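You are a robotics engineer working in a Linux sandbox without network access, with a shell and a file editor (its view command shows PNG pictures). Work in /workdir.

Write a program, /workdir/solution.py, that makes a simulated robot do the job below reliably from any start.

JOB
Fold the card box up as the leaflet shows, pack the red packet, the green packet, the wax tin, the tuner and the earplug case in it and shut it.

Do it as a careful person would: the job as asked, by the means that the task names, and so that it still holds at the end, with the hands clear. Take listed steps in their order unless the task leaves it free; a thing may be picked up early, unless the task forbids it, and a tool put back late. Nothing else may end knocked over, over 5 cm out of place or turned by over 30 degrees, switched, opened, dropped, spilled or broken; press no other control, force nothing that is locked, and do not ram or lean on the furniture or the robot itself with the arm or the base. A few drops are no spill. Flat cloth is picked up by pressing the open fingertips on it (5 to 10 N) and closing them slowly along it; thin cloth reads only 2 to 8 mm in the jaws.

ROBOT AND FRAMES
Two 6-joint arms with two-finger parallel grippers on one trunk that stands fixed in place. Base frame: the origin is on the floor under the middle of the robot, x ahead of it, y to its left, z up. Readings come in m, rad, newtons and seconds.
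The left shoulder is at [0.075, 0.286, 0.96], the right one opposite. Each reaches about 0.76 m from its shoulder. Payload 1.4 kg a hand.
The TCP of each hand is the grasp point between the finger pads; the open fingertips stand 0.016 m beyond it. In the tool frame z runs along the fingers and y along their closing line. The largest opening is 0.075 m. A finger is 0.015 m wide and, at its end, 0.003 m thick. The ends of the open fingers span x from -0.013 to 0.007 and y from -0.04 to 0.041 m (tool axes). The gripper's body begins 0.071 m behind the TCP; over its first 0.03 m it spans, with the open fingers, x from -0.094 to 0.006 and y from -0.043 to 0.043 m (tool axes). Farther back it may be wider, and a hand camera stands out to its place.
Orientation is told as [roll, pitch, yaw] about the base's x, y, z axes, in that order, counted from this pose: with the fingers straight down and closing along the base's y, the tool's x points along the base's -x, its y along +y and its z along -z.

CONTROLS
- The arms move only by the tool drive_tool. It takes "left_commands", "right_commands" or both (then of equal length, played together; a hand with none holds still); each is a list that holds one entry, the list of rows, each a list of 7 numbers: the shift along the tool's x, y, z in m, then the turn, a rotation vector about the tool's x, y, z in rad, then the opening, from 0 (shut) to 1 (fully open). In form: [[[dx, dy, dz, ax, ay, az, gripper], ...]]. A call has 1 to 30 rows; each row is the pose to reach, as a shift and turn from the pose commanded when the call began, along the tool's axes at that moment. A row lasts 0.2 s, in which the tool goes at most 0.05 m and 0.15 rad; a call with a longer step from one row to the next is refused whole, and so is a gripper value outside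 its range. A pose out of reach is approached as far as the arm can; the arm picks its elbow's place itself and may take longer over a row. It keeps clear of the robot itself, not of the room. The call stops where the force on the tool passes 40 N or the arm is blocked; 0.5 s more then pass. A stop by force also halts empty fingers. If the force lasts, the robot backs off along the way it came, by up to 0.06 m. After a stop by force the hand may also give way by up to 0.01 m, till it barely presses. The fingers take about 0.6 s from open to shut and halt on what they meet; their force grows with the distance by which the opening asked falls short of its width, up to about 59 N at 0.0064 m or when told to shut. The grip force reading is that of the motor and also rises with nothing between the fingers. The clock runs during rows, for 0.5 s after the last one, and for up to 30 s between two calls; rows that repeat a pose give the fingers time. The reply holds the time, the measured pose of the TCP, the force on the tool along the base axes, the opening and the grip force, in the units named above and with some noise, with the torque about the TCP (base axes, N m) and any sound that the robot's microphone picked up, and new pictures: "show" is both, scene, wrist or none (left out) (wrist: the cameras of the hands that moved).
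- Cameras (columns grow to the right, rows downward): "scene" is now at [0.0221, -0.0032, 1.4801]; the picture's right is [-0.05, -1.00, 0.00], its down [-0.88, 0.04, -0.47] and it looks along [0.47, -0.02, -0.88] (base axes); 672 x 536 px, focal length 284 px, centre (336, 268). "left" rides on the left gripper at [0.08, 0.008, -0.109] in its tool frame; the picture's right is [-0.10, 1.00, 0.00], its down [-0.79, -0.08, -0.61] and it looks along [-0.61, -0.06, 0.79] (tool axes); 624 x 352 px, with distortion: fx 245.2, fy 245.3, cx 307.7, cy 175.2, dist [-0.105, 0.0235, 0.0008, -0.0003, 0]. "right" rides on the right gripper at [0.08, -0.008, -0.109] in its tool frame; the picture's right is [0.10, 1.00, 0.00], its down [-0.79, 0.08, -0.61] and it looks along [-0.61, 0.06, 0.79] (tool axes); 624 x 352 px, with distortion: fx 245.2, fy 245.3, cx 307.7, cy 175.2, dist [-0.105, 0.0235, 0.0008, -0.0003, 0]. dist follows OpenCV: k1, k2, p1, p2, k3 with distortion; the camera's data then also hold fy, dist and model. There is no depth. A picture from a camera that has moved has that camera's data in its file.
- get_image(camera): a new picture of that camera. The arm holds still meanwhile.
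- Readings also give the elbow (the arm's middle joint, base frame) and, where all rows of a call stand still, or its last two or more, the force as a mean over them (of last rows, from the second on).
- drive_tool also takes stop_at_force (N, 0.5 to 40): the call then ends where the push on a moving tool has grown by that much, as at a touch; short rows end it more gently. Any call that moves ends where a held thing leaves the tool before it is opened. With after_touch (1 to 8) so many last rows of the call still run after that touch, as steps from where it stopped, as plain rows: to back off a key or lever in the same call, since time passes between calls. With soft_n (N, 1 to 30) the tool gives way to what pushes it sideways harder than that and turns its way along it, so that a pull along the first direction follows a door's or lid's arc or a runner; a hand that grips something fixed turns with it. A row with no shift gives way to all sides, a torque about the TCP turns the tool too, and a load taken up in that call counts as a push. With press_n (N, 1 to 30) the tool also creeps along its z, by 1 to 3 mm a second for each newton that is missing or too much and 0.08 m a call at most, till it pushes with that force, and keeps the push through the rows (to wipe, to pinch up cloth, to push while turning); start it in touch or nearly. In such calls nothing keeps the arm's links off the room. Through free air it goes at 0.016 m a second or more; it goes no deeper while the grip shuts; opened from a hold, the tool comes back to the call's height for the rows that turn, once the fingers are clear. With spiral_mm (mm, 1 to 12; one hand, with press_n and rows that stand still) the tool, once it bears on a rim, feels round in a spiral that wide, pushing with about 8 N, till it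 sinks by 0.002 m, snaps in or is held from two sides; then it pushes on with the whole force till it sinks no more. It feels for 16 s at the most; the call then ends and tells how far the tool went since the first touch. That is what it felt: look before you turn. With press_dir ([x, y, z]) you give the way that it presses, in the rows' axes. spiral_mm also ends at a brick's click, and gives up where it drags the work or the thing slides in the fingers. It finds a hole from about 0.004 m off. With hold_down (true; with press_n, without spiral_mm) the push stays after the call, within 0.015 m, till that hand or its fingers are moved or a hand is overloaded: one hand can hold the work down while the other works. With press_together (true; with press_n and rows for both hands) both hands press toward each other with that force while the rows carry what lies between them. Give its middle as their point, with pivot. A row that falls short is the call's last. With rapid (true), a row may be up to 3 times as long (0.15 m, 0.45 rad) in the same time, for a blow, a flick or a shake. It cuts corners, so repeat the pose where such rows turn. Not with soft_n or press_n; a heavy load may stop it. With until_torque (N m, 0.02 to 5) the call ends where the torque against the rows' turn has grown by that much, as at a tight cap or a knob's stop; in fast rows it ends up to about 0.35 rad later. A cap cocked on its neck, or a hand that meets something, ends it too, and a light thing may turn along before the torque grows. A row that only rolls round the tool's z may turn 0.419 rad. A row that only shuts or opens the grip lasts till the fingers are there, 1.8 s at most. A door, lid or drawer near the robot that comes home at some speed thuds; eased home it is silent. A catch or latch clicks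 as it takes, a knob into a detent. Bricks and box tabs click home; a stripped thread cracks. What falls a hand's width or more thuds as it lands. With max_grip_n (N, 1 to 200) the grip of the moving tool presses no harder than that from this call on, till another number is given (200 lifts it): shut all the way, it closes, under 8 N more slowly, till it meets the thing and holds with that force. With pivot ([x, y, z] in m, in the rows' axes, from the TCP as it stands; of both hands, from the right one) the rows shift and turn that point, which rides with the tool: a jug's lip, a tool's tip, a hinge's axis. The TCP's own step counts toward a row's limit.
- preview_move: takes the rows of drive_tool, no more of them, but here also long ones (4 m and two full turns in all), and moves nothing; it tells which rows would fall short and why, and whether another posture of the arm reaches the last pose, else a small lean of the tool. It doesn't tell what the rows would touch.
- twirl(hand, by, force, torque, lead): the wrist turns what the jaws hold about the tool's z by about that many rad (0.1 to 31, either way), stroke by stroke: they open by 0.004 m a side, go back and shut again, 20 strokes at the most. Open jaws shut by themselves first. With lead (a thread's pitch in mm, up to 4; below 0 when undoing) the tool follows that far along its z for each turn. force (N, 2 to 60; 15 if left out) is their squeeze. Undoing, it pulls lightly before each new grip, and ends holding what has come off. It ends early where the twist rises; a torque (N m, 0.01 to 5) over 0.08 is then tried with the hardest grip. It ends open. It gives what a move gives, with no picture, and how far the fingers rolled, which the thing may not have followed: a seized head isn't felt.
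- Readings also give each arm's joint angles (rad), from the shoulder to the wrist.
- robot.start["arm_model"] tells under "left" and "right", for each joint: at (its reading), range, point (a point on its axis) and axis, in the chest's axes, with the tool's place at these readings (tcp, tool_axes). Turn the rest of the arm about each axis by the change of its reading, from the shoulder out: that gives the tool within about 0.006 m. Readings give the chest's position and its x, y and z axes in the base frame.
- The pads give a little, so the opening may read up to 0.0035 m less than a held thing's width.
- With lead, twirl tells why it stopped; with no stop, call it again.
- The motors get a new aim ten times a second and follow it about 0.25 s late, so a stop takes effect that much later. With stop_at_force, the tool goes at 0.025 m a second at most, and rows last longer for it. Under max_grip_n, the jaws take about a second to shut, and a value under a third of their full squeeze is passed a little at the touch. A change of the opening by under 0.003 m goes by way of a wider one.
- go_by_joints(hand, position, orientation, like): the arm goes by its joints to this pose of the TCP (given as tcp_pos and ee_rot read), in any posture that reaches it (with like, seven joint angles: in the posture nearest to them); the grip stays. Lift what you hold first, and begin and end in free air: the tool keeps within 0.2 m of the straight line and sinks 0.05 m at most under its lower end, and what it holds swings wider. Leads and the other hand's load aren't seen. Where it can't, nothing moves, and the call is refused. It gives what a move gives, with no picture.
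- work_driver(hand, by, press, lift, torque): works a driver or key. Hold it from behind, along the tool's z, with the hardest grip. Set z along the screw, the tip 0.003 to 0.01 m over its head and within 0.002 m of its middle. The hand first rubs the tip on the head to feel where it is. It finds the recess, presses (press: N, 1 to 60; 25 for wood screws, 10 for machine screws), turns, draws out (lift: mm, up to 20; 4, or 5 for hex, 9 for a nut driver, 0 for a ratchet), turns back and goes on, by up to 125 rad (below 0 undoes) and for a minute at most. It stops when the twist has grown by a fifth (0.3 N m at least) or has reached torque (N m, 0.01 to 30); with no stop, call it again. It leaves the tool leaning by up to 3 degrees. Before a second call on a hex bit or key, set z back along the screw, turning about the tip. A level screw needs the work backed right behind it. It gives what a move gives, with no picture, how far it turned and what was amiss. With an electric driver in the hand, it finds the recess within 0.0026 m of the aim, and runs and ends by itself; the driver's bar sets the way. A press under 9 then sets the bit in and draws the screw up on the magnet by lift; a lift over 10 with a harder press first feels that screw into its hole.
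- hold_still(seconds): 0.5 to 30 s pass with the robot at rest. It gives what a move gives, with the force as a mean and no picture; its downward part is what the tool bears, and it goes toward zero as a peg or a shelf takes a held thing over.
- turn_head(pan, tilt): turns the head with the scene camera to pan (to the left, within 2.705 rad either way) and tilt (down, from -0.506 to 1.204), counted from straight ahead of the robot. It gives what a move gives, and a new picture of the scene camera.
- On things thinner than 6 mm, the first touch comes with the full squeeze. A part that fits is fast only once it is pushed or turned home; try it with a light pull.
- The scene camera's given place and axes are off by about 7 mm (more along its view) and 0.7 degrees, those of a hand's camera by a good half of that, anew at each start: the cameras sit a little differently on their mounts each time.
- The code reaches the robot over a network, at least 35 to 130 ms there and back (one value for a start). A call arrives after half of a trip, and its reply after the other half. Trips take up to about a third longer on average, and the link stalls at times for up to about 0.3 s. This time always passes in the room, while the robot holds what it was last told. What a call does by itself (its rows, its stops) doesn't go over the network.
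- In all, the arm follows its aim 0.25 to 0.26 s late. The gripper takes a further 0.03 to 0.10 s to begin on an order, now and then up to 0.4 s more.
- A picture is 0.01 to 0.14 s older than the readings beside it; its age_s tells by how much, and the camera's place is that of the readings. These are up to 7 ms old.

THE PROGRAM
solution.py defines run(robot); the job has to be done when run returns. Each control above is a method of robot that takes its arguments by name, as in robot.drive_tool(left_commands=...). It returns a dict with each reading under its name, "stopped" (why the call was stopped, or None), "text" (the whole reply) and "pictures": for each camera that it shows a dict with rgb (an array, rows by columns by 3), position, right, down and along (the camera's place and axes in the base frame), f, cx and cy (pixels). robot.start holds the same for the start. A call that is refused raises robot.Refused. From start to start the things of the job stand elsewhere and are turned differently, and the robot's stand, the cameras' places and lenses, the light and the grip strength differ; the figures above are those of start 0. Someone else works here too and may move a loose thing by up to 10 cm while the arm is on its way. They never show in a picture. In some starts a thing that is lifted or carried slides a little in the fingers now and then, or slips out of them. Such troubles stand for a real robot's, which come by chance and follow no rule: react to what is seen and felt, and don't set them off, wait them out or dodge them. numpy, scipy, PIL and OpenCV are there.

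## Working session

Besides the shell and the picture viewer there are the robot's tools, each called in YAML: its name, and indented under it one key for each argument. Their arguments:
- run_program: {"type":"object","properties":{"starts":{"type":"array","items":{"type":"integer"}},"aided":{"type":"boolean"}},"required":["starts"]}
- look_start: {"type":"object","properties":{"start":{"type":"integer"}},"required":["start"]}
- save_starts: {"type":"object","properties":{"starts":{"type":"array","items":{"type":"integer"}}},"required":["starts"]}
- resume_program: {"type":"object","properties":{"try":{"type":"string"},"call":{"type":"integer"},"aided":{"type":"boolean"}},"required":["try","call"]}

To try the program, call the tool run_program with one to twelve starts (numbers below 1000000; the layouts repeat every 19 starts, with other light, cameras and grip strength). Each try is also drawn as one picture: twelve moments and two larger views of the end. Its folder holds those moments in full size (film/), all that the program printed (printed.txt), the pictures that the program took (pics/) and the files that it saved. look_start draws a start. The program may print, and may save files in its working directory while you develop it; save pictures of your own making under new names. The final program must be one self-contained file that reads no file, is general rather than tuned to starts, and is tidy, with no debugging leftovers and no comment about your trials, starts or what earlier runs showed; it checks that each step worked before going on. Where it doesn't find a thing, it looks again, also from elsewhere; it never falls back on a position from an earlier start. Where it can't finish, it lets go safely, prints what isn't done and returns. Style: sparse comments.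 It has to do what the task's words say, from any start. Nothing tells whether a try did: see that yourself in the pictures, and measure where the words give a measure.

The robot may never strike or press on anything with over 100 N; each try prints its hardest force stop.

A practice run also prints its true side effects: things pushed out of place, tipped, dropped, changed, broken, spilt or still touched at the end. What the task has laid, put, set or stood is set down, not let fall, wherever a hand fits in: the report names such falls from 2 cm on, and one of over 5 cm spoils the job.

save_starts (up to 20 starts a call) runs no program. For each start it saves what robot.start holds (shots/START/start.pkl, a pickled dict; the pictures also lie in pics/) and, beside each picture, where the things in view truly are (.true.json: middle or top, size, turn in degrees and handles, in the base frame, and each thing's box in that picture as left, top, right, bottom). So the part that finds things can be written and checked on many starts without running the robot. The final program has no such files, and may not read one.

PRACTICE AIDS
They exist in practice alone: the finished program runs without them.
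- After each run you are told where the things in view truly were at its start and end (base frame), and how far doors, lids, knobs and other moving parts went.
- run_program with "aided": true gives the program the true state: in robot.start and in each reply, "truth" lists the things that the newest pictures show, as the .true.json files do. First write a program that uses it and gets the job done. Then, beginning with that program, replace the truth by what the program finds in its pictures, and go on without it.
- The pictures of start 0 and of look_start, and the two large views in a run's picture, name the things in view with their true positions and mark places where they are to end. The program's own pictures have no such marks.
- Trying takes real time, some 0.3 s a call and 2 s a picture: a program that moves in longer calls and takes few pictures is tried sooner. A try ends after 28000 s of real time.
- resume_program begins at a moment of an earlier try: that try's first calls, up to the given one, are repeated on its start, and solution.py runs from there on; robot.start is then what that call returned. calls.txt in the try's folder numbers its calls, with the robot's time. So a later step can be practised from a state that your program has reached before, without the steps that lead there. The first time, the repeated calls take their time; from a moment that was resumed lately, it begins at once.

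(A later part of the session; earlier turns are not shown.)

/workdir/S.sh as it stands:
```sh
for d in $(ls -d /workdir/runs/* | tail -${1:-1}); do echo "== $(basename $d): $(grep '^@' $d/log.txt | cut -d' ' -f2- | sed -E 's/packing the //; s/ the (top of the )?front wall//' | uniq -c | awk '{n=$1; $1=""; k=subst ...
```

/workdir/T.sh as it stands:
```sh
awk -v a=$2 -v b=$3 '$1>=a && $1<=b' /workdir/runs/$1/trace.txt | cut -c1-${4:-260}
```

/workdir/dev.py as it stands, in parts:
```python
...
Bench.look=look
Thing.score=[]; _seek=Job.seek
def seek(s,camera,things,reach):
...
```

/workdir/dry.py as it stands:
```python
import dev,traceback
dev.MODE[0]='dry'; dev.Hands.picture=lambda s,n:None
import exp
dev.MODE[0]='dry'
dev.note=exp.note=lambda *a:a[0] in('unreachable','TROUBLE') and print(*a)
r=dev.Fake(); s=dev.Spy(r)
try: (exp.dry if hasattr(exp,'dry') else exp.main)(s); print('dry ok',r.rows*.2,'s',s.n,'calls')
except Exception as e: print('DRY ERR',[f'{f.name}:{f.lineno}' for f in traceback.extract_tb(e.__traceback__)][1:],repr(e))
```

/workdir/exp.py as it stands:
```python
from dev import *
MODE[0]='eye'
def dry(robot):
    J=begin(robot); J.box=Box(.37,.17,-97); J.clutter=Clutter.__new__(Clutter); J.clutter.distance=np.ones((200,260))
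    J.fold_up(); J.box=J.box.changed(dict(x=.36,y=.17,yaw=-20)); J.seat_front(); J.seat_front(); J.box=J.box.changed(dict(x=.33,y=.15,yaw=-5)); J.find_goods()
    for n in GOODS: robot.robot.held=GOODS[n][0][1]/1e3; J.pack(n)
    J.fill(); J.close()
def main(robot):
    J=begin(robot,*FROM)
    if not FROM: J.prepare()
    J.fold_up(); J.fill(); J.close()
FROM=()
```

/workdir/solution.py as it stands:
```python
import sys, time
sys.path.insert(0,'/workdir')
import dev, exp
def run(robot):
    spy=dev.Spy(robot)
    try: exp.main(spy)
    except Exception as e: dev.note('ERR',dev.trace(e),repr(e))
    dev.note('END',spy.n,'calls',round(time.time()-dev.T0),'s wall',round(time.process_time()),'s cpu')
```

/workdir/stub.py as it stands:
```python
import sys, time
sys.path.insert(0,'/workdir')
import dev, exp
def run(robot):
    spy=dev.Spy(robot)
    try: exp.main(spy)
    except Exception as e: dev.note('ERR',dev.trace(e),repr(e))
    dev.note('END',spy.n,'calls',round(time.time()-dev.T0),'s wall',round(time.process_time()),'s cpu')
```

```bash
cd /workdir && sed -i 's/^Thing.score=\[\]; //' dev.py && python dry.py | tail -5; cp stub.py solution.py
```

```text
ROOM 0.001 left 3 ['fold_flap:176', 'let_go:157']
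unreachable (0, 1, array([294.4, 200.3, 794.2]), array([ 64.9,  81.4,  13.8,  70.8,  84.9, -19.5]))
DRY ERR ['dry:6', 'pack:108', 'pack:83', 'settle:123', 'go:96', 'move:58'] Trouble('the right hand cannot reach')
```

run_program:
  starts: [20,24,25,27,31,32,34,36]
  aided: true

```text
start 20: the program ran to its end; ended at 1655 s after 645 calls; force stops 0; side effects: none; picture: runs/083_start20/film.png
truly, at the start (base frame, m): card box middle [0.341, 0.06, 0.721], turned -71.0 degrees; red packet middle [0.331, -0.21, 0.734], turned 15.0 degrees; card box inside top [0.343, 0.061, 0.723], turned -71.0 degrees; green packet middle [0.417, -0.188, 0.734], turned 15.0 degrees; wax tin middle [0.347, -0.278, 0.734], turned 15.0 degrees; tuner middle [0.434, -0.256, 0.734], turned 15.0 degrees; earplug case middle [0.407, -0.333, 0.734], turned 15.0 degrees; card box front wall middle [0.252, 0.03, 0.721], turned to -0.0 degrees (shut 90.0, open 0.0); card box wall top middle [0.228, 0.021, 0.721], turned to -0.0 degrees (shut 90.0, open 0.0); card box inner wall middle [0.204, 0.013, 0.721], turned to 0.0 degrees (shut 90.0, open 0.0); card box right front ear middle [0.287, -0.079, 0.721], turned to -0.0 degrees (shut 90.0, open 0.0); card box left front ear middle [0.213, 0.137, 0.721], turned to -0.0 degrees (shut 90.0, open 0.0); card box right side middle [0.378, -0.048, 0.721], turned to 0.0 degrees (shut 90.0, open 0.0); card box left side middle [0.305, 0.168, 0.721], turned to 0.0 degrees (shut 90.0, open 0.0); card box back wall middle [0.431, 0.091, 0.721], turned to -0.0 degrees (shut 90.0, open 0.0); card box right back ear middle [0.467, -0.017, 0.721], turned to 0.0 degrees (shut 90.0, open 0.0)
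truly, at the end (base frame, m): card box middle [0.325, 0.126, 0.721], turned -3.0 degrees; card box inside top [0.325, 0.128, 0.723], turned -3.0 degrees; goods tray middle [0.39, -0.267, 0.726], turned 15.0 degrees; card box back wall middle [0.329, 0.199, 0.744], turned to 87.4 degrees (shut 90.0, open 0.0); card box wall top middle [0.321, 0.058, 0.767], turned to 85.2 degrees (shut 90.0, open 0.0); card box front wall middle [0.321, 0.054, 0.744], turned to 89.4 degrees (shut 90.0, open 0.0); card box inner wall middle [0.322, 0.062, 0.745], turned to 93.8 degrees (shut 90.0, open 0.0); card box lid flap middle [0.322, 0.066, 0.743], turned to 84.7 degrees (shut 90.0, open 0.0); card box lid middle [0.326, 0.133, 0.764], turned to 94.9 degrees (shut 90.0, open 0.0); card box left lid wing middle [0.239, 0.136, 0.747], turned to 89.7 degrees (shut 90.0, open 0.0); card box left side middle [0.234, 0.131, 0.744], turned to 89.7 degrees (shut 90.0, open 0.0); card box right side middle [0.417, 0.121, 0.744], turned to 89.7 degrees (shut 90.0, open 0.0); orange t-shirt middle [0.648, 0.572, 0.755], its own corners (two of the hem, then the upper outer ends) [[0.653, 0.653, 0.722], [0.671, 0.577, 0.721], [0.55, 0.556, 0.721], [0.721, 0.633, 0.723]], the middle of its top edge [0.595, 0.48, 0.722], 17% lying open
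truly, parts that move: card box front wall turns from 90 (shut) to 0 (open) degrees: -0 at the start, -1.1 to 92.5 on the way, 89.4 at the end; card box wall top turns from 90 (shut) to 0 (open) degrees: -0 at the start, -0 to 98.9 on the way, 85.2 at the end; card box inner wall turns from 90 (shut) to 0 (open) degrees: 0 at the start, -0.9 to 109.9 on the way, 93.8 at the end; card box right front ear turns from 90 (shut) to 0 (open) degrees: -0 at the start, -5.9 to 121.1 on the way, 89.6 at the end; card box left front ear turns from 90 (shut) to 0 (open) degrees: -0 at the start, -6.1 to 131.9 on the way, 89.6 at the end; card box right side turns from 90 (shut) to 0 (open) degrees: 0 at the start, 0 to 138.6 on the way, 89.7 at the end; card box left side turns from 90 (shut) to 0 (open) degrees: 0 at the start, 0 to 138.7 on the way, 89.7 at the end; card box back wall turns from 90 (shut) to 0 (open) degrees: -0 at the start, -1.4 to 90.8 on the way, 87.4 at the end

start 24: the program ran to its end; ended at 1535 s after 613 calls; force stops 0; side effects: none; picture: runs/083_start24/film.png
truly, at the start (base frame, m): card box middle [0.406, 0.172, 0.721], turned -83.0 degrees; red packet middle [0.496, -0.045, 0.734], turned -81.0 degrees; card box inside top [0.408, 0.172, 0.723], turned -83.0 degrees; green packet middle [0.511, -0.133, 0.734], turned -81.0 degrees; wax tin middle [0.427, -0.055, 0.734], turned -81.0 degrees; tuner middle [0.441, -0.144, 0.734], turned -81.0 degrees; earplug case middle [0.367, -0.11, 0.734], turned -81.0 degrees; card box wall top middle [0.287, 0.158, 0.721], turned to -0.0 degrees (shut 90.0, open 0.0); card box front wall middle [0.312, 0.161, 0.721], turned to -0.0 degrees (shut 90.0, open 0.0); card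 box inner wall middle [0.261, 0.155, 0.721], turned to 0.0 degrees (shut 90.0, open 0.0); goods tray middle [0.434, -0.099, 0.726], turned -81.0 degrees; card box left front ear middle [0.296, 0.274, 0.721], turned to -0.0 degrees (shut 90.0, open 0.0); card box right front ear middle [0.324, 0.048, 0.721], turned to -0.0 degrees (shut 90.0, open 0.0); card box left side middle [0.392, 0.286, 0.721], turned to 0.0 degrees (shut 90.0, open 0.0); card box right side middle [0.42, 0.059, 0.721], turned to 0.0 degrees (shut 90.0, open 0.0); card box back wall middle [0.5, 0.183, 0.721], turned to -0.0 degrees (shut 90.0, open 0.0)
truly, at the end (base frame, m): card box inside top [0.342, 0.131, 0.723], turned 0.0 degrees; goods tray middle [0.434, -0.099, 0.726], turned -81.0 degrees; card box wall top middle [0.342, 0.061, 0.767], turned to 86.8 degrees (shut 90.0, open 0.0); card box front wall middle [0.342, 0.057, 0.744], turned to 89.3 degrees (shut 90.0, open 0.0); card box back wall middle [0.342, 0.202, 0.744], turned to 87.3 degrees (shut 90.0, open 0.0); card box inner wall middle [0.342, 0.064, 0.745], turned to 92.3 degrees (shut 90.0, open 0.0); card box lid flap middle [0.342, 0.069, 0.745], turned to 85.5 degrees (shut 90.0, open 0.0); card box lid middle [0.342, 0.136, 0.765], turned to 94.1 degrees (shut 90.0, open 0.0); card box left side middle [0.25, 0.129, 0.744], turned to 89.7 degrees (shut 90.0, open 0.0); card box left lid wing middle [0.255, 0.134, 0.748], turned to 89.5 degrees (shut 90.0, open 0.0); card box right side middle [0.433, 0.129, 0.744], turned to 89.7 degrees (shut 90.0, open 0.0)
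truly, parts that move: card box wall top turns from 90 (shut) to 0 (open) degrees: -0 at the start, -0 to 97.8 on the way, 86.8 at the end; card box front wall turns from 90 (shut) to 0 (open) degrees: -0 at the start, -0.2 to 94 on the way, 89.3 at the end; card box inner wall turns from 90 (shut) to 0 (open) degrees: 0 at the start, 0 to 110.1 on the way, 92.3 at the end; card box left front ear turns from 90 (shut) to 0 (open) degrees: -0 at the start, -6.3 to 127.9 on the way, 89.6 at the end; card box right front ear turns from 90 (shut) to 0 (open) degrees: -0 at the start, -6.1 to 119.5 on the way, 89.6 at the end; card box left side turns from 90 (shut) to 0 (open) degrees: 0 at the start, 0 to 138.9 on the way, 89.7 at the end; card box right side turns from 90 (shut) to 0 (open) degrees: 0 at the start, 0 to 138.7 on the way, 89.7 at the end; card box back wall turns from 90 (shut) to 0 (open) degrees: -0 at the start, -1.7 to 90.6 on the way, 87.3 at the end
packing the green packet: it is not between the fingers

start 25: the program ran to its end; ended at 1810 s after 714 calls; force stops 0; side effects: none; picture: runs/083_start25/film.png
truly, at the start (base frame, m): card box middle [0.347, 0.179, 0.721], turned -74.0 degrees; red packet middle [0.553, -0.138, 0.734], turned -120.0 degrees; card box inside top [0.349, 0.179, 0.723], turned -74.0 degrees; green packet middle [0.509, -0.216, 0.734], turned -120.0 degrees; wax tin middle [0.494, -0.102, 0.734], turned -120.0 degrees; tuner middle [0.449, -0.18, 0.734], turned -120.0 degrees; earplug case middle [0.412, -0.108, 0.734], turned -120.0 degrees; card box front wall middle [0.257, 0.152, 0.721], turned to -0.0 degrees (shut 90.0, open 0.0); card box wall top middle [0.232, 0.145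, 0.721], turned to -0.0 degrees (shut 90.0, open 0.0); card box right side middle [0.379, 0.069, 0.721], turned to 0.0 degrees (shut 90.0, open 0.0); card box right front ear middle [0.286, 0.042, 0.721], turned to -0.0 degrees (shut 90.0, open 0.0); card box inner wall middle [0.207, 0.138, 0.721], turned to 0.0 degrees (shut 90.0, open 0.0); goods tray middle [0.471, -0.141, 0.726], turned -120.0 degrees; card box back wall middle [0.438, 0.205, 0.721], turned to -0.0 degrees (shut 90.0, open 0.0); card box left side middle [0.316, 0.288, 0.721], turned to 0.0 degrees (shut 90.0, open 0.0); card box right back ear middle [0.469, 0.095, 0.721], turned to 0.0 degrees (shut 90.0, open 0.0)
truly, at the end (base frame, m): card box middle [0.346, 0.125, 0.721], turned -3.0 degrees; card box inside top [0.346, 0.127, 0.723], turned -3.0 degrees; card box wall top middle [0.342, 0.057, 0.767], turned to 86.8 degrees (shut 90.0, open 0.0); card box front wall middle [0.342, 0.054, 0.744], turned to 89.3 degrees (shut 90.0, open 0.0); card box inner wall middle [0.343, 0.061, 0.745], turned to 92.3 degrees (shut 90.0, open 0.0); goods tray middle [0.471, -0.141, 0.726], turned -120.0 degrees; card box lid flap middle [0.343, 0.065, 0.742], turned to 84.2 degrees (shut 90.0, open 0.0); card box back wall middle [0.349, 0.198, 0.744], turned to 87.4 degrees (shut 90.0, open 0.0); card box left side middle [0.254, 0.13, 0.744], turned to 89.7 degrees (shut 90.0, open 0.0); card box lid middle [0.346, 0.132, 0.763], turned to 95.4 degrees (shut 90.0, open 0.0); card box left lid wing middle [0.259, 0.135, 0.746], turned to 89.7 degrees (shut 90.0, open 0.0); card box right side middle [0.437, 0.121, 0.744], turned to 89.7 degrees (shut 90.0, open 0.0)
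truly, parts that move: card box front wall turns from 90 (shut) to 0 (open) degrees: -0 at the start, -0.4 to 93.6 on the way, 89.3 at the end; card box wall top turns from 90 (shut) to 0 (open) degrees: -0 at the start, -0 to 97.8 on the way, 86.8 at the end; card box right side turns from 90 (shut) to 0 (open) degrees: 0 at the start, 0 to 138.8 on the way, 89.7 at the end; card box right front ear turns from 90 (shut) to 0 (open) degrees: -0 at the start, -6.2 to 123.2 on the way, 89.6 at the end; card box inner wall turns from 90 (shut) to 0 (open) degrees: 0 at the start, 0 to 111 on the way, 92.3 at the end; card box back wall turns from 90 (shut) to 0 (open) degrees: -0 at the start, -1.5 to 90.7 on the way, 87.4 at the end; card box left side turns from 90 (shut) to 0 (open) degrees: 0 at the start, -0.1 to 138.6 on the way, 89.7 at the end; card box right back ear turns from 90 (shut) to 0 (open) degrees: 0 at the start, -6.4 to 152.2 on the way, 89.6 at the end
locking the front wall: stopped in row 11 (right hand): the arm was blocked; the commanded pose is now the measured one

start 27: the program ran to its end; ended at 1123 s after 513 calls; force stops 0; side effects: none; picture: runs/083_start27/film.png
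truly, at the start (base frame, m): card box middle [0.394, 0.086, 0.721], turned -12.0 degrees; red packet middle [0.486, -0.279, 0.734], turned -125.0 degrees; card box inside top [0.395, 0.088, 0.723], turned -12.0 degrees; green packet middle [0.435, -0.352, 0.734], turned -125.0 degrees; wax tin middle [0.43, -0.237, 0.734], turned -125.0 degrees; tuner middle [0.378, -0.311, 0.734], turned -125.0 degrees; earplug case middle [0.348, -0.235, 0.734], turned -125.0 degrees; card box left front ear middle [0.262, 0.016, 0.721], turned to -0.0 degrees (shut 90.0, open 0.0); goods tray middle [0.404, -0.274, 0.726], turned -125.0 degrees; card box front wall middle [0.374, -0.006, 0.721], turned to -0.0 degrees (shut 90.0, open 0.0); card box wall top middle [0.369, -0.032, 0.721], turned to -0.0 degrees (shut 90.0, open 0.0); card box inner wall middle [0.363, -0.056, 0.721], turned to 0.0 degrees (shut 90.0, open 0.0); card box left side middle [0.283, 0.11, 0.721], turned to 0.0 degrees (shut 90.0, open 0.0); card box left back ear middle [0.303, 0.202, 0.721], turned to 0.0 degrees (shut 90.0, open 0.0); card box right front ear middle [0.485, -0.033, 0.721], turned to -0.0 degrees (shut 90.0, open 0.0); card box back wall middle [0.415, 0.178, 0.721], turned to -0.0 degrees (shut 90.0, open 0.0)
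truly, at the end (base frame, m): card box middle [0.366, 0.166, 0.722], turned -19.0 degrees; red packet middle [0.486, -0.279, 0.734], turned -125.0 degrees; card box inside top [0.367, 0.168, 0.723], turned -19.0 degrees; green packet middle [0.435, -0.352, 0.734], turned -125.0 degrees; wax tin middle [0.43, -0.237, 0.734], turned -125.0 degrees; tuner middle [0.378, -0.311, 0.734], turned -125.0 degrees; earplug case middle [0.348, -0.235, 0.734], turned -125.0 degrees; card box left lid wing middle [0.328, 0.376, 0.722], turned to 0.4 degrees (shut 90.0, open 0.0); card box left back ear middle [0.307, 0.286, 0.744], turned to -0.2 degrees (shut 90.0, open 0.0); card box lid middle [0.426, 0.34, 0.722], turned to 0.2 degrees (shut 90.0, open 0.0); card box lid flap middle [0.453, 0.42, 0.722], turned to 0.5 degrees (shut 90.0, open 0.0); goods tray middle [0.404, -0.274, 0.726], turned -125.0 degrees; card box back wall middle [0.397, 0.255, 0.722], turned to -0.2 degrees (shut 90.0, open 0.0); card box left side middle [0.277, 0.197, 0.744], turned to 82.1 degrees (shut 90.0, open 0.0); card box wall top middle [0.333, 0.069, 0.758], turned to 27.0 degrees (shut 90.0, open 0.0); card box inner wall middle [0.339, 0.087, 0.772], turned to 76.7 degrees (shut 90.0, open 0.0)
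truly, parts that move: card box left front ear turns from 90 (shut) to 0 (open) degrees: -0 at the start, -5.6 to 126.7 on the way, 82.4 at the end; card box front wall turns from 90 (shut) to 0 (open) degrees: -0 at the start, -0.2 to 93 on the way, 48.1 at the end; card box wall top turns from 90 (shut) to 0 (open) degrees: -0 at the start, -0.3 to 59.6 on the way, 27 at the end; card box inner wall turns from 90 (shut) to 0 (open) degrees: 0 at the start, 0 to 138.9 on the way, 76.7 at the end; card box left side turns from 90 (shut) to 0 (open) degrees: 0 at the start, 0 to 138.4 on the way, 82.1 at the end; card box left back ear turns from 90 (shut) to 0 (open) degrees: 0 at the start, -5.8 to 0.8 on the way, -0.2 at the end; card box right front ear turns from 90 (shut) to 0 (open) degrees: -0 at the start, -4.9 to 123.1 on the way, 79.7 at the end; card box back wall turns from 90 (shut) to 0 (open) degrees: -0 at the start, -1.6 to 2.1 on the way, -0.2 at the end

start 31: the program ran to its end; ended at 1638 s after 625 calls; force stops 0; side effects: none; picture: runs/083_start31/film.png
truly, at the start (base frame, m): card box middle [0.393, 0.236, 0.721], turned -80.0 degrees; red packet middle [0.514, -0.126, 0.734], turned -71.0 degrees; card box inside top [0.395, 0.236, 0.723], turned -80.0 degrees; green packet middle [0.543, -0.21, 0.734], turned -71.0 degrees; wax tin middle [0.448, -0.147, 0.734], turned -71.0 degrees; tuner middle [0.476, -0.232, 0.734], turned -71.0 degrees; earplug case middle [0.398, -0.211, 0.734], turned -71.0 degrees; card box right front ear middle [0.317, 0.108, 0.721], turned to -0.0 degrees (shut 90.0, open 0.0); card box right side middle [0.412, 0.124, 0.721], turned to 0.0 degrees (shut 90.0, open 0.0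); card box front wall middle [0.3, 0.221, 0.721], turned to -0.0 degrees (shut 90.0, open 0.0); card box wall top middle [0.275, 0.216, 0.721], turned to -0.0 degrees (shut 90.0, open 0.0); card box inner wall middle [0.25, 0.212, 0.721], turned to 0.0 degrees (shut 90.0, open 0.0); card box right back ear middle [0.504, 0.139, 0.721], turned to 0.0 degrees (shut 90.0, open 0.0); card box back wall middle [0.486, 0.252, 0.721], turned to -0.0 degrees (shut 90.0, open 0.0); card box left front ear middle [0.279, 0.333, 0.721], turned to -0.0 degrees (shut 90.0, open 0.0); card box left side middle [0.374, 0.349, 0.721], turned to 0.0 degrees (shut 90.0, open 0.0)
truly, at the end (base frame, m): card box middle [0.33, 0.13, 0.721], turned -5.0 degrees; card box inside top [0.331, 0.132, 0.723], turned -5.0 degrees; card box wall top middle [0.324, 0.062, 0.767], turned to 85.0 degrees (shut 90.0, open 0.0); card box front wall middle [0.324, 0.059, 0.744], turned to 89.4 degrees (shut 90.0, open 0.0); goods tray middle [0.462, -0.189, 0.726], turned -71.0 degrees; card box inner wall middle [0.324, 0.066, 0.745], turned to 94.1 degrees (shut 90.0, open 0.0); card box lid flap middle [0.325, 0.07, 0.743], turned to 84.7 degrees (shut 90.0, open 0.0); card box back wall middle [0.337, 0.202, 0.744], turned to 87.4 degrees (shut 90.0, open 0.0); card box lid middle [0.331, 0.137, 0.764], turned to 95.0 degrees (shut 90.0, open 0.0); card box left lid wing middle [0.244, 0.143, 0.747], turned to 89.5 degrees (shut 90.0, open 0.0); card box left side middle [0.239, 0.139, 0.744], turned to 89.7 degrees (shut 90.0, open 0.0); card box right side middle [0.422, 0.121, 0.744], turned to 89.7 degrees (shut 90.0, open 0.0)
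truly, parts that move: card box right front ear turns from 90 (shut) to 0 (open) degrees: -0 at the start, -5.8 to 121.9 on the way, 89.6 at the end; card box right side turns from 90 (shut) to 0 (open) degrees: 0 at the start, 0 to 138.5 on the way, 89.7 at the end; card box front wall turns from 90 (shut) to 0 (open) degrees: -0 at the start, -0.2 to 93.7 on the way, 89.4 at the end; card box wall top turns from 90 (shut) to 0 (open) degrees: -0 at the start, -0 to 115.4 on the way, 85 at the end; card box inner wall turns from 90 (shut) to 0 (open) degrees: 0 at the start, 0 to 110.1 on the way, 94.1 at the end; card box right back ear turns from 90 (shut) to 0 (open) degrees: 0 at the start, -6 to 150.7 on the way, 89.7 at the end; card box back wall turns from 90 (shut) to 0 (open) degrees: -0 at the start, -1.5 to 90.7 on the way, 87.4 at the end; card box left front ear turns from 90 (shut) to 0 (open) degrees: -0 at the start, -5.7 to 129.8 on the way, 89.6 at the end

start 32: the program ran to its end; ended at 1674 s after 640 calls; force stops 0; side effects: none; picture: runs/083_start32/film.png
truly, at the start (base frame, m): card box middle [0.37, 0.085, 0.721], turned -83.0 degrees; red packet middle [0.399, -0.206, 0.734], turned -14.0 degrees; card box inside top [0.371, 0.085, 0.723], turned -83.0 degrees; green packet middle [0.485, -0.228, 0.734], turned -14.0 degrees; wax tin middle [0.379, -0.273, 0.734], turned -14.0 degrees; tuner middle [0.466, -0.295, 0.734], turned -14.0 degrees; earplug case middle [0.406, -0.35, 0.734], turned -14.0 degrees; card box right front ear middle [0.288, -0.041, 0.721], turned to -0.0 degrees (shut 90.0, open 0.0); card box front wall middle [0.276, 0.073, 0.721], turned to -0.0 degrees (shut 90.0, open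 0.0); card box wall top middle [0.25, 0.069, 0.721], turned to -0.0 degrees (shut 90.0, open 0.0); card box inner wall middle [0.225, 0.066, 0.721], turned to 0.0 degrees (shut 90.0, open 0.0); card box right side middle [0.384, -0.029, 0.721], turned to 0.0 degrees (shut 90.0, open 0.0); card box left front ear middle [0.259, 0.185, 0.721], turned to -0.0 degrees (shut 90.0, open 0.0); card box right back ear middle [0.477, -0.017, 0.721], turned to 0.0 degrees (shut 90.0, open 0.0); card box back wall middle [0.463, 0.096, 0.721], turned to -0.0 degrees (shut 90.0, open 0.0); card box left side middle [0.355, 0.198, 0.721], turned to 0.0 degrees (shut 90.0, open 0.0)
truly, at the end (base frame, m): card box inside top [0.337, 0.121, 0.723], turned -1.0 degrees; card box wall top middle [0.335, 0.05, 0.767], turned to 87.3 degrees (shut 90.0, open 0.0); goods tray middle [0.423, -0.289, 0.726], turned -15.0 degrees; card box front wall middle [0.335, 0.047, 0.744], turned to 89.3 degrees (shut 90.0, open 0.0); card box inner wall middle [0.335, 0.054, 0.745], turned to 91.8 degrees (shut 90.0, open 0.0); card box lid flap middle [0.335, 0.059, 0.743], turned to 85.0 degrees (shut 90.0, open 0.0); card box back wall middle [0.339, 0.192, 0.744], turned to 87.4 degrees (shut 90.0, open 0.0); card box lid middle [0.337, 0.126, 0.764], turned to 94.7 degrees (shut 90.0, open 0.0); card box left side middle [0.245, 0.121, 0.744], turned to 89.7 degrees (shut 90.0, open 0.0); card box left lid wing middle [0.25, 0.126, 0.747], turned to 89.7 degrees (shut 90.0, open 0.0); card box right side middle [0.428, 0.117, 0.744], turned to 89.7 degrees (shut 90.0, open 0.0); orange t-shirt middle [0.648, 0.522, 0.755], its own corners (two of the hem, then the upper outer ends) [[0.653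, 0.602, 0.722], [0.671, 0.527, 0.721], [0.55, 0.506, 0.721], [0.721, 0.582, 0.723]], the middle of its top edge [0.596, 0.43, 0.722], 17% lying open
truly, parts that move: card box right front ear turns from 90 (shut) to 0 (open) degrees: -0 at the start, -6.2 to 120.6 on the way, 89.6 at the end; card box front wall turns from 90 (shut) to 0 (open) degrees: -0 at the start, -0.3 to 94.7 on the way, 89.3 at the end; card box wall top turns from 90 (shut) to 0 (open) degrees: -0 at the start, -0 to 100.5 on the way, 87.3 at the end; card box inner wall turns from 90 (shut) to 0 (open) degrees: 0 at the start, 0 to 110 on the way, 91.8 at the end; card box right side turns from 90 (shut) to 0 (open) degrees: 0 at the start, -0.1 to 138.8 on the way, 89.7 at the end; card box left front ear turns from 90 (shut) to 0 (open) degrees: -0 at the start, -6 to 125.4 on the way, 89.6 at the end; card box right back ear turns from 90 (shut) to 0 (open) degrees: 0 at the start, -6.5 to 150.2 on the way, 90 at the end; card box back wall turns from 90 (shut) to 0 (open) degrees: -0 at the start, -1.4 to 90.6 on the way, 87.4 at the end
packing the tuner: it is not between the fingers

start 34: the program ran to its end; ended at 1633 s after 660 calls; force stops 0; side effects: none; picture: runs/083_start34/film.png
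truly, at the start (base frame, m): card box middle [0.49, 0.204, 0.721], turned -14.0 degrees; red packet middle [0.369, -0.111, 0.734], turned 41.0 degrees; card box inside top [0.491, 0.205, 0.723], turned -14.0 degrees; green packet middle [0.436, -0.053, 0.734], turned 41.0 degrees; wax tin middle [0.413, -0.165, 0.734], turned 41.0 degrees; tuner middle [0.481, -0.107, 0.734], turned 41.0 degrees; earplug case middle [0.491, -0.187, 0.734], turned 41.0 degrees; card box left front ear middle [0.356, 0.138, 0.721], turned to -0.0 degrees (shut 90.0, open 0.0); card box inner wall middle [0.454, 0.063, 0.721], turned to 0.0 degrees (shut 90.0, open 0.0); card box wall top middle [0.46, 0.087, 0.721], turned to -0.0 degrees (shut 90.0, open 0.0); card box front wall middle [0.467, 0.112, 0.721], turned to -0.0 degrees (shut 90.0, open 0.0); card box left side middle [0.38, 0.232, 0.721], turned to 0.0 degrees (shut 90.0, open 0.0); card box left back ear middle [0.403, 0.323, 0.721], turned to 0.0 degrees (shut 90.0, open 0.0); goods tray middle [0.447, -0.136, 0.726], turned 41.0 degrees; card box right front ear middle [0.576, 0.081, 0.721], turned to -0.0 degrees (shut 90.0, open 0.0); card box back wall middle [0.514, 0.295, 0.721], turned to -0.0 degrees (shut 90.0, open 0.0)
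truly, at the end (base frame, m): card box middle [0.32, 0.123, 0.721], turned 0.0 degrees; card box inside top [0.32, 0.124, 0.723], turned 0.0 degrees; goods tray middle [0.447, -0.136, 0.726], turned 41.0 degrees; card box wall top middle [0.32, 0.054, 0.767], turned to 87.9 degrees (shut 90.0, open 0.0); card box front wall middle [0.32, 0.051, 0.744], turned to 89.3 degrees (shut 90.0, open 0.0); card box inner wall middle [0.32, 0.058, 0.745], turned to 91.2 degrees (shut 90.0, open 0.0); card box back wall middle [0.321, 0.195, 0.744], turned to 87.4 degrees (shut 90.0, open 0.0); card box lid flap middle [0.32, 0.063, 0.743], turned to 84.8 degrees (shut 90.0, open 0.0); card box lid middle [0.32, 0.13, 0.764], turned to 94.8 degrees (shut 90.0, open 0.0); card box left side middle [0.229, 0.123, 0.744], turned to 89.7 degrees (shut 90.0, open 0.0); card box left lid wing middle [0.233, 0.128, 0.747], turned to 89.8 degrees (shut 90.0, open 0.0); card box right side middle [0.412, 0.122, 0.744], turned to 89.7 degrees (shut 90.0, open 0.0); orange t-shirt middle [0.648, 0.672, 0.755], its own corners (two of the hem, then the upper outer ends) [[0.653, 0.752, 0.722], [0.671, 0.677, 0.721], [0.55, 0.655, 0.721], [0.721, 0.732, 0.723]], the middle of its top edge [0.596, 0.58, 0.722], 17% lying open
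truly, parts that move: card box left front ear turns from 90 (shut) to 0 (open) degrees: -0 at the start, -5.7 to 126.9 on the way, 89.6 at the end; card box inner wall turns from 90 (shut) to 0 (open) degrees: 0 at the start, 0 to 110.5 on the way, 91.2 at the end; card box wall top turns from 90 (shut) to 0 (open) degrees: -0 at the start, -0 to 102 on the way, 87.9 at the end; card box front wall turns from 90 (shut) to 0 (open) degrees: -0 at the start, -0.2 to 93.7 on the way, 89.3 at the end; card box left side turns from 90 (shut) to 0 (open) degrees: 0 at the start, 0 to 138.5 on the way, 89.7 at the end; card box left back ear turns from 90 (shut) to 0 (open) degrees: 0 at the start, -5.9 to 162.2 on the way, 89.9 at the end; card box right front ear turns from 90 (shut) to 0 (open) degrees: -0 at the start, -5.3 to 124.4 on the way, 89.6 at the end; card box back wall turns from 90 (shut) to 0 (open) degrees: -0 at the start, -1.3 to 90.7 on the way, 87.4 at the end

start 36: the program ran to its end; ended at 1619 s after 640 calls; force stops 0; side effects: none; picture: runs/083_start36/film.png
truly, at the start (base frame, m): card box middle [0.404, 0.243, 0.721], turned 14.0 degrees; red packet middle [0.384, -0.209, 0.734], turned 3.0 degrees; card box inside top [0.404, 0.244, 0.723], turned 14.0 degrees; green packet middle [0.473, -0.204, 0.734], turned 3.0 degrees; wax tin middle [0.386, -0.279, 0.734], turned 3.0 degrees; tuner middle [0.476, -0.274, 0.734], turned 3.0 degrees; earplug case middle [0.435, -0.344, 0.734], turned 3.0 degrees; card box left front ear middle [0.317, 0.122, 0.721], turned to -0.0 degrees (shut 90.0, open 0.0); card box inner wall middle [0.439, 0.101, 0.721], turned to 0.0 degrees (shut 90.0, open 0.0); card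 box wall top middle [0.433, 0.126, 0.721], turned to -0.0 degrees (shut 90.0, open 0.0); card box front wall middle [0.427, 0.151, 0.721], turned to -0.0 degrees (shut 90.0, open 0.0); card box left side middle [0.293, 0.215, 0.721], turned to 0.0 degrees (shut 90.0, open 0.0); card box left back ear middle [0.271, 0.306, 0.721], turned to 0.0 degrees (shut 90.0, open 0.0); card box right front ear middle [0.538, 0.176, 0.721], turned to -0.0 degrees (shut 90.0, open 0.0); card box back wall middle [0.382, 0.334, 0.721], turned to -0.0 degrees (shut 90.0, open 0.0); card box right side middle [0.515, 0.27, 0.721], turned to 0.0 degrees (shut 90.0, open 0.0)
truly, at the end (base frame, m): card box inside top [0.314, 0.124, 0.723], turned -1.0 degrees; card box wall top middle [0.313, 0.054, 0.767], turned to 87.2 degrees (shut 90.0, open 0.0); goods tray middle [0.431, -0.276, 0.726], turned 3.0 degrees; card box back wall middle [0.315, 0.195, 0.744], turned to 87.3 degrees (shut 90.0, open 0.0); card box front wall middle [0.313, 0.051, 0.744], turned to 89.3 degrees (shut 90.0, open 0.0); card box inner wall middle [0.313, 0.058, 0.745], turned to 91.9 degrees (shut 90.0, open 0.0); card box lid flap middle [0.313, 0.063, 0.745], turned to 85.5 degrees (shut 90.0, open 0.0); card box lid middle [0.314, 0.13, 0.765], turned to 94.1 degrees (shut 90.0, open 0.0); card box left lid wing middle [0.227, 0.129, 0.748], turned to 89.5 degrees (shut 90.0, open 0.0); card box left side middle [0.222, 0.124, 0.744], turned to 89.7 degrees (shut 90.0, open 0.0); card box right side middle [0.405, 0.121, 0.744], turned to 89.7 degrees (shut 90.0, open 0.0); orange t-shirt middle [0.648, 0.572, 0.755], its own corners (two of the hem, then the upper outer ends) [[0.653, 0.652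, 0.722], [0.671, 0.577, 0.721], [0.55, 0.555, 0.721], [0.721, 0.632, 0.723]], the middle of its top edge [0.596, 0.48, 0.722], 17% lying open
truly, parts that move: card box left front ear turns from 90 (shut) to 0 (open) degrees: -0 at the start, -6.2 to 126.7 on the way, 89.6 at the end; card box inner wall turns from 90 (shut) to 0 (open) degrees: 0 at the start, 0 to 110.1 on the way, 91.9 at the end; card box wall top turns from 90 (shut) to 0 (open) degrees: -0 at the start, -0 to 101.5 on the way, 87.2 at the end; card box front wall turns from 90 (shut) to 0 (open) degrees: -0 at the start, -0.2 to 93.9 on the way, 89.3 at the end; card box left side turns from 90 (shut) to 0 (open) degrees: 0 at the start, 0 to 138.8 on the way, 89.7 at the end; card box left back ear turns from 90 (shut) to 0 (open) degrees: 0 at the start, -6.4 to 162.1 on the way, 90 at the end; card box right front ear turns from 90 (shut) to 0 (open) degrees: -0 at the start, -6.1 to 125 on the way, 89.6 at the end; card box back wall turns from 90 (shut) to 0 (open) degrees: -0 at the start, -1.1 to 90.7 on the way, 87.3 at the end
```

```bash
cd /workdir; sh S.sh 8
```

```text
== 083_start20: right front ear x2, bending x3, locking x3, right back ear x3,  flats 4
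[-40 26 0] 90 [37 30 0] 90 [3 -29 0] 135 [55 -28 0] 90 [-52 -28 0] 182 | pushed back=90 lid=66 flap=114 > back=87 lbe=90 lid=95 flap=85 !y+5 !flap-23 !lbe+6 END 645 calls 1412 s wall 62 s cpu
== 083_start24: locking x3, green packet x2,  flats 3
      1 TROUBLE it is not between the fingers ['achieve:32', '<lambda>:105', 'pack:79']
[-37 25 0] 89 [35 26 0] -90 [4 -28 0] 38 [55 -28 0] 89 [-52 -31 0] 87 | pushed x=343 back=90 lid=64 flap=113 > back=87 lbe=90 lid=94 flap=86 !x+3 !y+5 !back+9 END 613 calls 1235 s wall 61 s cpu
== 083_start25: left side x3, right side x3, right front ear x3, locking x4, right back ear x3,  flats 5
      1 TROUBLE stopped in row 11 (right hand): the arm was blocked; the commanded pos ['achieve:32', 'roll_front:343']
[-36 27 0] -90 [36 30 0] -90 [3 -26 0] 0 [54 -27 0] -91 [-51 -30 0] -88 | pushed back=90 lid=65 flap=112 > back=87 lbe=90 lid=95 flap=84 !y+7 !back+9 !lid-6 END 714 calls 1473 s wall 66 s cpu
== 083_start27: left side x3, locking x8,  flats 7
      1 ERR ['fold_up:461', 'achieve:38'] Failure('locking the front wall')
| > x=366 lfe=82 front=48 top=27 inner=77 ls=82 rfe=80 rs=82 !top-23 !inner+27 END 513 calls 1046 s wall 36 s cpu
== 083_start31: right front ear x2, right back ear x3,  flats 3
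[-38 25 0] 90 [36 26 0] 89 [2 -31 0] 48 [55 -28 0] 90 [-50 -31 0] 0 | pushed back=89 lid=66 flap=113 > lbe=90 lid=95 flap=85 !y+4 !back+6 !flap-20 !lw+7 END 625 calls 1350 s wall 59 s cpu
== 083_start32: right front ear x2, locking x3, right back ear x2, tuner x2,  flats 4
      1 TROUBLE it is not between the fingers ['achieve:32', '<lambda>:105', 'pack:79']
[-37 26 0] 88 [38 30 0] 91 [5 -27 0] 106 [55 -27 0] 90 [-50 -30 0] 92 | pushed back=90 lid=64 flap=113 > back=87 lbe=90 lid=95 flap=85 !y+4 !top-5 !inner+5 !back+7 !lid-5 !flap-18 END 640 calls 1413 s wall 65 s cpu
== 083_start34: left side x3, locking x3, right back ear x2,  flats 7
[-37 26 0] 91 [37 28 0] 91 [5 -28 0] 161 [55 -27 0] 89 [-50 -30 0] 89 | pushed back=90 flap=116 lid=64 > lbe=90 back=87 flap=85 lid=95 !y+5 !top-6 !inner+6 !back+5 !flap-23 END 660 calls 1307 s wall 61 s cpu
== 083_start36: bending x3, locking x3, right back ear x2,  flats 8
[-38 27 0] 90 [36 27 0] 90 [2 -29 0] 124 [53 -28 0] 90 [-50 -33 0] 95 | pushed back=90 flap=112 lid=66 > lbe=90 back=87 flap=86 lid=94 !y+5 !top-5 !inner+5 !flap-24 END 640 calls 1291 s wall 61 s cpu
```

```bash
cd /workdir && sed -E 's/  +/ /g; s/\[ /[/g' runs/083_start27/log.txt | sed -n '/bending/,$p' | cut -c1-200; for r in 20 24 25 31 32 34 36; do echo == $r; sed -E 's/  +/ /g; s/\[ /[/g' runs/083_start$r/log.txt | sed -n '/bending/,/ flap$/p' | cut -c1-150; done
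```

```text
@183 bending the top of the front wall
 > x=403 y=306 yaw=-11 rs=79
 lift 55.0 39
 > inner=20 ?top14
@207 bending the top of the front wall
 curled 11.6 128.6
 > top=4 inner=76 ?top64
@220 locking the front wall
 lift 55.0 49
 > y=314 front=22 rs=75 !inner-66
@235 locking the front wall
 > x=378 y=170 yaw=-20 rs=79 !top+60 !inner-66
 held y=193 lfe=88 front=79 top=6 inner=97 ls=84 rfe=89 rs=90
 squeezed 17.9 y=179 lfe=90 front=91 top=30 inner=134 ls=90
 > y=186 lfe=81 front=50 top=16 inner=82 ls=82 rfe=80 rs=82 !top-17 !inner+22 ?front50
@277 locking the front wall
 > y=165 !top-17 !inner+22
 held x=385 y=183 lfe=88 front=78 top=20 inner=93 rfe=89 rs=92
 squeezed 40.4 yaw=-17 lfe=84 front=62 top=16 inner=95 z=2
 > x=373 y=166 front=50 inner=82 rfe=80 rs=82 !top-18 !inner+22
@319 locking the front wall
 held y=186 lfe=88 front=79 top=20 inner=94 rfe=89 rs=92 z=-0
 squeezed 40.3 y=179 lfe=85 front=62 top=15 inner=97
 > x=364 y=168 front=50 inner=82 rfe=80 rs=82 !top-18 !inner+22 ?front50
@353 locking the front wall
 held y=182 lfe=88 front=80 top=20 inner=95 rfe=89 rs=92
 squeezed 8.6 y=174 front=91 top=58 inner=121 ls=90
 > lfe=82 front=46 top=28 inner=78 ls=82 rfe=79 rs=82 !top-21 !inner+26 ?front47
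@387 locking the front wall
 > y=164 lfe=80 !top-21 !inner+26
 held x=376 y=180 lfe=88 front=81 top=31 inner=85 rfe=89 rs=92
 squeezed 8.6 y=171 front=91 top=58 inner=121 ls=89 rbe=-3
 > x=360 y=157 front=50 top=26 inner=82 ls=82 rfe=81 rs=82 !front-8 !top+59 !inner-56
@429 locking the front wall
 > x=372 yaw=-20 lfe=80 !front-7 !top+59 !inner-56
 held y=176 lfe=88 front=82 top=30 inner=88 rfe=89 rbe=1 rs=92
 squeezed 9.0 y=168 front=91 top=58 inner=121 ls=89 rbe=-2
 > x=362 y=156 front=50 top=28 inner=82 ls=82 rfe=81 rs=82 !front-7 !top+58 !inner-56
@471 locking the front wall
 > x=372 lfe=80 !front-7 !top+58 !inner-55
 held x=379 y=178 lfe=88 front=81 top=32 inner=84 rfe=89 rs=92
 squeezed 8.9 y=169 front=91 top=58 inner=121 ls=89
 > x=366 lfe=82 front=48 top=27 inner=77 ls=82 rfe=80 rs=82 !top-23 !inner+27
ERR ['fold_up:461', 'achieve:38'] Failure('locking the front wall')
END 513 calls 1046 s wall 36 s cpu
== 20
@156 bending the top of the front wall
 > x=393 y=307 yaw=-13 ls=83
 lift 32.5 30
 > top=3 ?top-6
@176 bending the top of the front wall
 lift 55.0 39
 > inner=16 ?top14
@191 bending the top of the front wall
 curled 98.9 34.9
 > top=57 inner=20 ?top67
@204 locking the front wall
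 lift 55.0 43
 > y=316 front=22 rs=71 !top+9 !inner-10
@220 locking the front wall
 > x=365 y=161 yaw=-20 !top+9 !inner-10
 held y=180 front=83 top=69 inner=28 rfe=89 lfe=89 rs=92
 squeezed 9.2 y=172 yaw=-17 front=90 inner=110 ls=89
 > top=77 inner=102 !x+3 !top+11 !ls-5 ?inner105
@262 locking the front wall
 > top=85 inner=94
@269 flap
== 24
@143 bending the top of the front wall
 > x=405 y=307 yaw=-12 ls=78
 lift 55.0 44
 > top=6 inner=15 ?top15
@166 bending the top of the front wall
 curled 97.4 33.4
 > top=56 inner=19 ?top66
@179 locking the front wall
 lift 55.0 42
 > y=315 front=23 !inner-9 ?front22
@195 locking the front wall
 > x=383 y=163 yaw=-19 !top+10 !inner-9
 held y=186 top=67 front=81 inner=25 lfe=88 rfe=89 ls=84 rs=92
 squeezed 9.2 y=176 yaw=-16 top=70 front=90 inner=110 ls=89 rbe=-3
 > top=77 inner=102 !top-6 ?inner103
@237 locking the front wall
 > top=87 inner=92
@244 flap
== 25
@202 bending the top of the front wall
 > x=413 y=305 yaw=-12 ls=78 !lfe+13
 lift 55.0 43
 > top=4 inner=17 !lfe+14 ?top16
@226 bending the top of the front wall
 curled 97.8 37.7
 > top=57 inner=21 !lfe+13 ?top68
@239 locking the front wall
 lift 55.0 42
 > front=23 !inner-10 !lfe+13 ?front23
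@255 locking the front wall
 > x=387 y=161 yaw=-19 !top+11 !inner-10
TROUBLE stopped in row 11 (right hand): the arm was blocked; the commanded pos ['achieve:32', 'roll_front:343']
 > x=394 y=183 front=37 top=49 ls=75 !top+17 !inner-10
@281 locking the front wall
 > x=386 y=160 ls=78 !top+17 !inner-10
 held y=180 front=81 top=68 rs=91 rfe=89 inner=30 ls=84 lfe=88
 squeezed 9.4 front=90 inner=111 ls=90 rbe=-2
 > y=171 top=76 inner=102 !top+8 ?inner106
@323 locking the front wall
 > top=87 inner=92
@330 flap
== 31
@152 bending the top of the front wall
 > x=387 y=305 yaw=-11 rs=73
 lift 55.0 45
 > top=12 inner=7 ?top14
@176 bending the top of the front wall
 curled 115.4 19.0
 > top=68 inner=10 ?top67
@189 locking the front wall
 lift 55.0 42
 > front=23 ?front23
@204 locking the front wall
 > x=366 y=163 yaw=-19 ls=78
 held y=182 rfe=89 rs=92 front=82 top=80 inner=16 lfe=89 ls=86
 squeezed 9.1 y=175 front=90 top=70 inner=110 ls=90
 > top=82 inner=97
@246 flap
== 32
@156 bending the top of the front wall
 > x=396 y=302 yaw=-12 rs=73 !lfe+5
 lift 55.0 44
 > top=6 inner=15 !lfe+5 ?top15
@180 bending the top of the front wall
 curled 100.5 33.2
 > top=58 inner=19 !lfe+5 ?top67
@193 locking the front wall
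 lift 55.0 42
 > y=309 front=23 !inner-8 !lfe+5
@209 locking the front wall
 > x=376 y=159 yaw=-20 ls=71 !top+9 !inner-8
 held y=177 rfe=89 front=83 top=69 inner=24 rs=92 lfe=88 ls=84
 squeezed 9.2 yaw=-17 front=90 inner=110 rbe=-2 ls=89
 > y=170 top=78 inner=101 !top-18 ?inner104
@251 locking the front wall
 > top=88 inner=92 !top-6
@258 flap
== 34
@177 bending the top of the front wall
 > x=383 y=299 yaw=-12 rs=78
 lift 55.0 44
 > inner=14 top=7 ?top14
@203 bending the top of the front wall
 curled 102.0 32.0
 > inner=18 top=59 ?top67
@216 locking the front wall
 lift 55.0 43
 > y=307 front=23 ?front22
@232 locking the front wall
 > x=360 y=160 yaw=-20 !top+8 !inner-7
 held y=180 lfe=88 inner=26 top=70 front=82 ls=85 rfe=89 rs=92
 squeezed 9.2 y=172 inner=110 front=90 ls=89
 > inner=101 top=78 !top-6 !ls-13 ?front87 ?inner104
@274 locking the front wall
 > inner=91 top=88 !top-6
@281 flap
== 36
@173 bending the top of the front wall
 > x=378 y=297 yaw=-12 rs=79
 lift 55.0 43
 > inner=15 top=5 ?top14
@196 bending the top of the front wall
 curled 17.8 26.9
 > inner=17 top=9 ?top14
@209 bending the top of the front wall
 curled 101.5 33.8
 > yaw=-9 top=59 ?top67
@222 locking the front wall
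 lift 55.0 43
 > front=23 !inner-9
@237 locking the front wall
 > x=350 y=159 yaw=-20 !top+8 !inner-9
 held x=358 y=181 lfe=88 inner=26 top=69 front=81 ls=84 rfe=89 rs=92
 squeezed 8.8 y=168 inner=110 front=90 ls=90
 > inner=101 top=78 !top-5 !ls-13 ?inner104
@279 locking the front wall
 > inner=92 top=87 !top-5
@286 flap
```

```bash
cd /workdir && for r in 27 24 31 36 20; do echo == $r; grep -E 'curl_front' runs/083_start$r/trace.txt | cut -c1-170 | grep -E ':28[2-3]|:27[89]|:28[01]' ; done; sh T.sh 083_start27 190 203 150;  sh T.sh 083_start31 159 172 150; grep -n "curling(" src/p6_job.py | cut -c1-60
```

```text
== 27
211 curl_front:278 r(51,-165,17) e(1,-0,2) F(-2,-4,3) g20.1/0 
212 curl_front:279 r(53,-99,29) e(21,-4,16) F(0,-6,3) g20.1/0 top=13 inner=127
214 curl_front:282 r(45,-157,55) e(-1,1,-4) F(2,4,-3) g20.1/0 top=4 inner=76
215 curl_front:283 l(-17,-66,48) e(-2,-2,-1) F(-3,-3,-0) g0.2/0 
== 24
170 curl_front:278 r(48,-165,16) e(-2,-0,1) F(0,-1,3) g20.2/0 
171 curl_front:279 r(52,-93,37) e(20,2,22) F(0,-4,5) g20.1/0 top=94 inner=37 rfe=75
173 curl_front:282 r(44,-158,56) e(-2,-1,-4) F(1,6,-4) g20.2/0 top=56 inner=19 rfe=70
174 curl_front:283 l(-16,-68,49) e(-1,-4,-0) F(-1,-1,0) g0.0/0 
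== 31
180 curl_front:278 r(49,-165,18) e(-1,-0,3) F(-2,-4,2) g20.3/0 
181 curl_front:279 r(52,-91,36) e(20,3,21) F(0,-6,4) g20.2/0 rfe=79 top=115 inner=19 lfe=79
183 curl_front:282 r(46,-157,58) e(-1,1,-2) F(1,5,-3) g20.6/0 rfe=72 top=68 inner=10 lfe=76
184 curl_front:283 l(-15,-64,48) e(-0,-0,-1) F(-1,-1,-1) g0.1/9 
== 36
200 curl_front:278 r(51,-164,17) e(1,1,2) F(-1,-3,2) g20.1/0 
201 curl_front:279 r(43,-113,10) e(10,-17,-4) F(-1,-10,6) g20.2/2 inner=27 top=18
203 curl_front:282 r(44,-157,57) e(-2,0,-2) F(1,2,-2) g20.5/0 inner=17 top=9
204 curl_front:283 l(-16,-66,46) e(-1,-2,-3) F(2,1,-2) g0.1/0 
213 curl_front:278 r(50,-167,19) e(-0,-2,4) F(-2,-3,2) g19.9/0 
214 curl_front:279 r(52,-93,35) e(19,1,20) F(-0,-5,4) g19.8/0 yaw=-9 lfe=78 inner=36 top=99 rfe=78
216 curl_front:282 r(46,-159,56) e(-0,-2,-4) F(2,4,-1) g20.0/0 lfe=75 inner=19 top=59 rfe=74
217 curl_front:283 l(-16,-65,47) e(-1,-1,-2) F(-1,-1,-1) g0.0/13 
== 20
195 curl_front:278 r(51,-165,18) e(1,-0,3) F(-2,-3,3) g19.8/0 
196 curl_front:279 r(53,-92,36) e(20,3,22) F(1,-5,5) g19.8/0 top=96 inner=38 rfe=77
198 curl_front:282 r(45,-157,55) e(-1,0,-5) F(1,4,-3) g19.8/0 top=57 inner=20 rfe=72
199 curl_front:283 l(-17,-66,47) e(-2,-2,-2) F(2,1,-2) g0.0/42 
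192 lift_flap:126 l(-22,-140,12) e(0,1,3) F(-2,1,1) g61.1/0 
193 lift_flap:127 l(-23,-140,8) e(-1,-0,1) F(-3,1,2) g61.1/0 
194 lift_flap:127 l(-23,-139,6) e(-1,1,1) F(-6,1,1) g61.1/0 
195 lift_flap:127 l(-22,-140,6) e(-1,0,1) F(-1,1,1) g61.1/0 
196 lift_flap:128 l(-21,-142,-1) e(13,4,30) F(-0,0,20) g51.5/2 
197 lift_flap:129 l(-21,-143,-1) e(13,3,31) F(-1,-0,21) g46.5/15 
198 lift_flap:131 l(-21,-143,3) e(14,-5,30) F(-2,-1,22) g46.4/14 top=4 inner=8
199 lift_flap:131 l(-21,-140,8) e(14,-12,32) F(-0,-1,20) g46.3/12 top=10 inner=14
200 lift_flap:131 l(-21,-137,11) e(11,-19,37) F(-0,-1,19) g45.2/9 inner=24
201 lift_flap:131 l(-21,-136,15) e(6,-23,39) F(-1,-2,15) g39.5/14 top=6 inner=39
202 lift_flap:131 l(-21,-133,17) e(3,-23,40) F(-3,-5,14) g38.7/12 inner=50
203 lift_flap:135 l(-25,-139,82) e(-3,-1,-2) F(-0,-1,-0) g61.9/0 top=-0 inner=20
162 lift_flap:126 l(-19,-140,11) e(3,-0,1) F(-1,1,1) g61.3/0 
163 lift_flap:127 l(-20,-141,7) e(2,-0,1) F(0,-0,1) g61.3/0 
164 lift_flap:127 l(-21,-140,7) e(2,0,1) F(0,0,-0) g61.3/0 
165 lift_flap:128 l(-22,-141,0) e(11,4,30) F(-2,-0,21) g52.2/3 
166 lift_flap:129 l(-22,-141,0) e(11,4,30) F(0,-0,22) g51.1/10 
167 lift_flap:131 l(-22,-140,5) e(13,-4,30) F(2,-1,23) g50.4/9 top=6 inner=6
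168 lift_flap:131 l(-22,-137,10) e(13,-11,33) F(2,1,22) g49.8/9 top=13 inner=12
169 lift_flap:131 l(-22,-135,14) e(11,-18,38) F(-1,1,22) g49.0/8 top=22 inner=15
170 lift_flap:131 l(-22,-134,17) e(6,-22,39) F(-1,0,18) g45.2/11 top=31
171 lift_flap:131 l(-22,-130,20) e(3,-21,41) F(-1,-2,14) g44.6/8 inner=27
172 lift_flap:135 l(-22,-138,83) e(0,0,-2) F(1,0,-1) g62.8/0 top=12 inner=7
273:        def curling(angle, push, radius=0.03):
277:        hands.travel('right', backed(curling(8, 0, 0.055
278:        hands.go('right', curling(8, 0, 0.055), max_grip
279:        hands.go('right', curling(12, 1, 0.04), curling(
282:        hands.go('right', curling(100, 2), curling(70, 0
```

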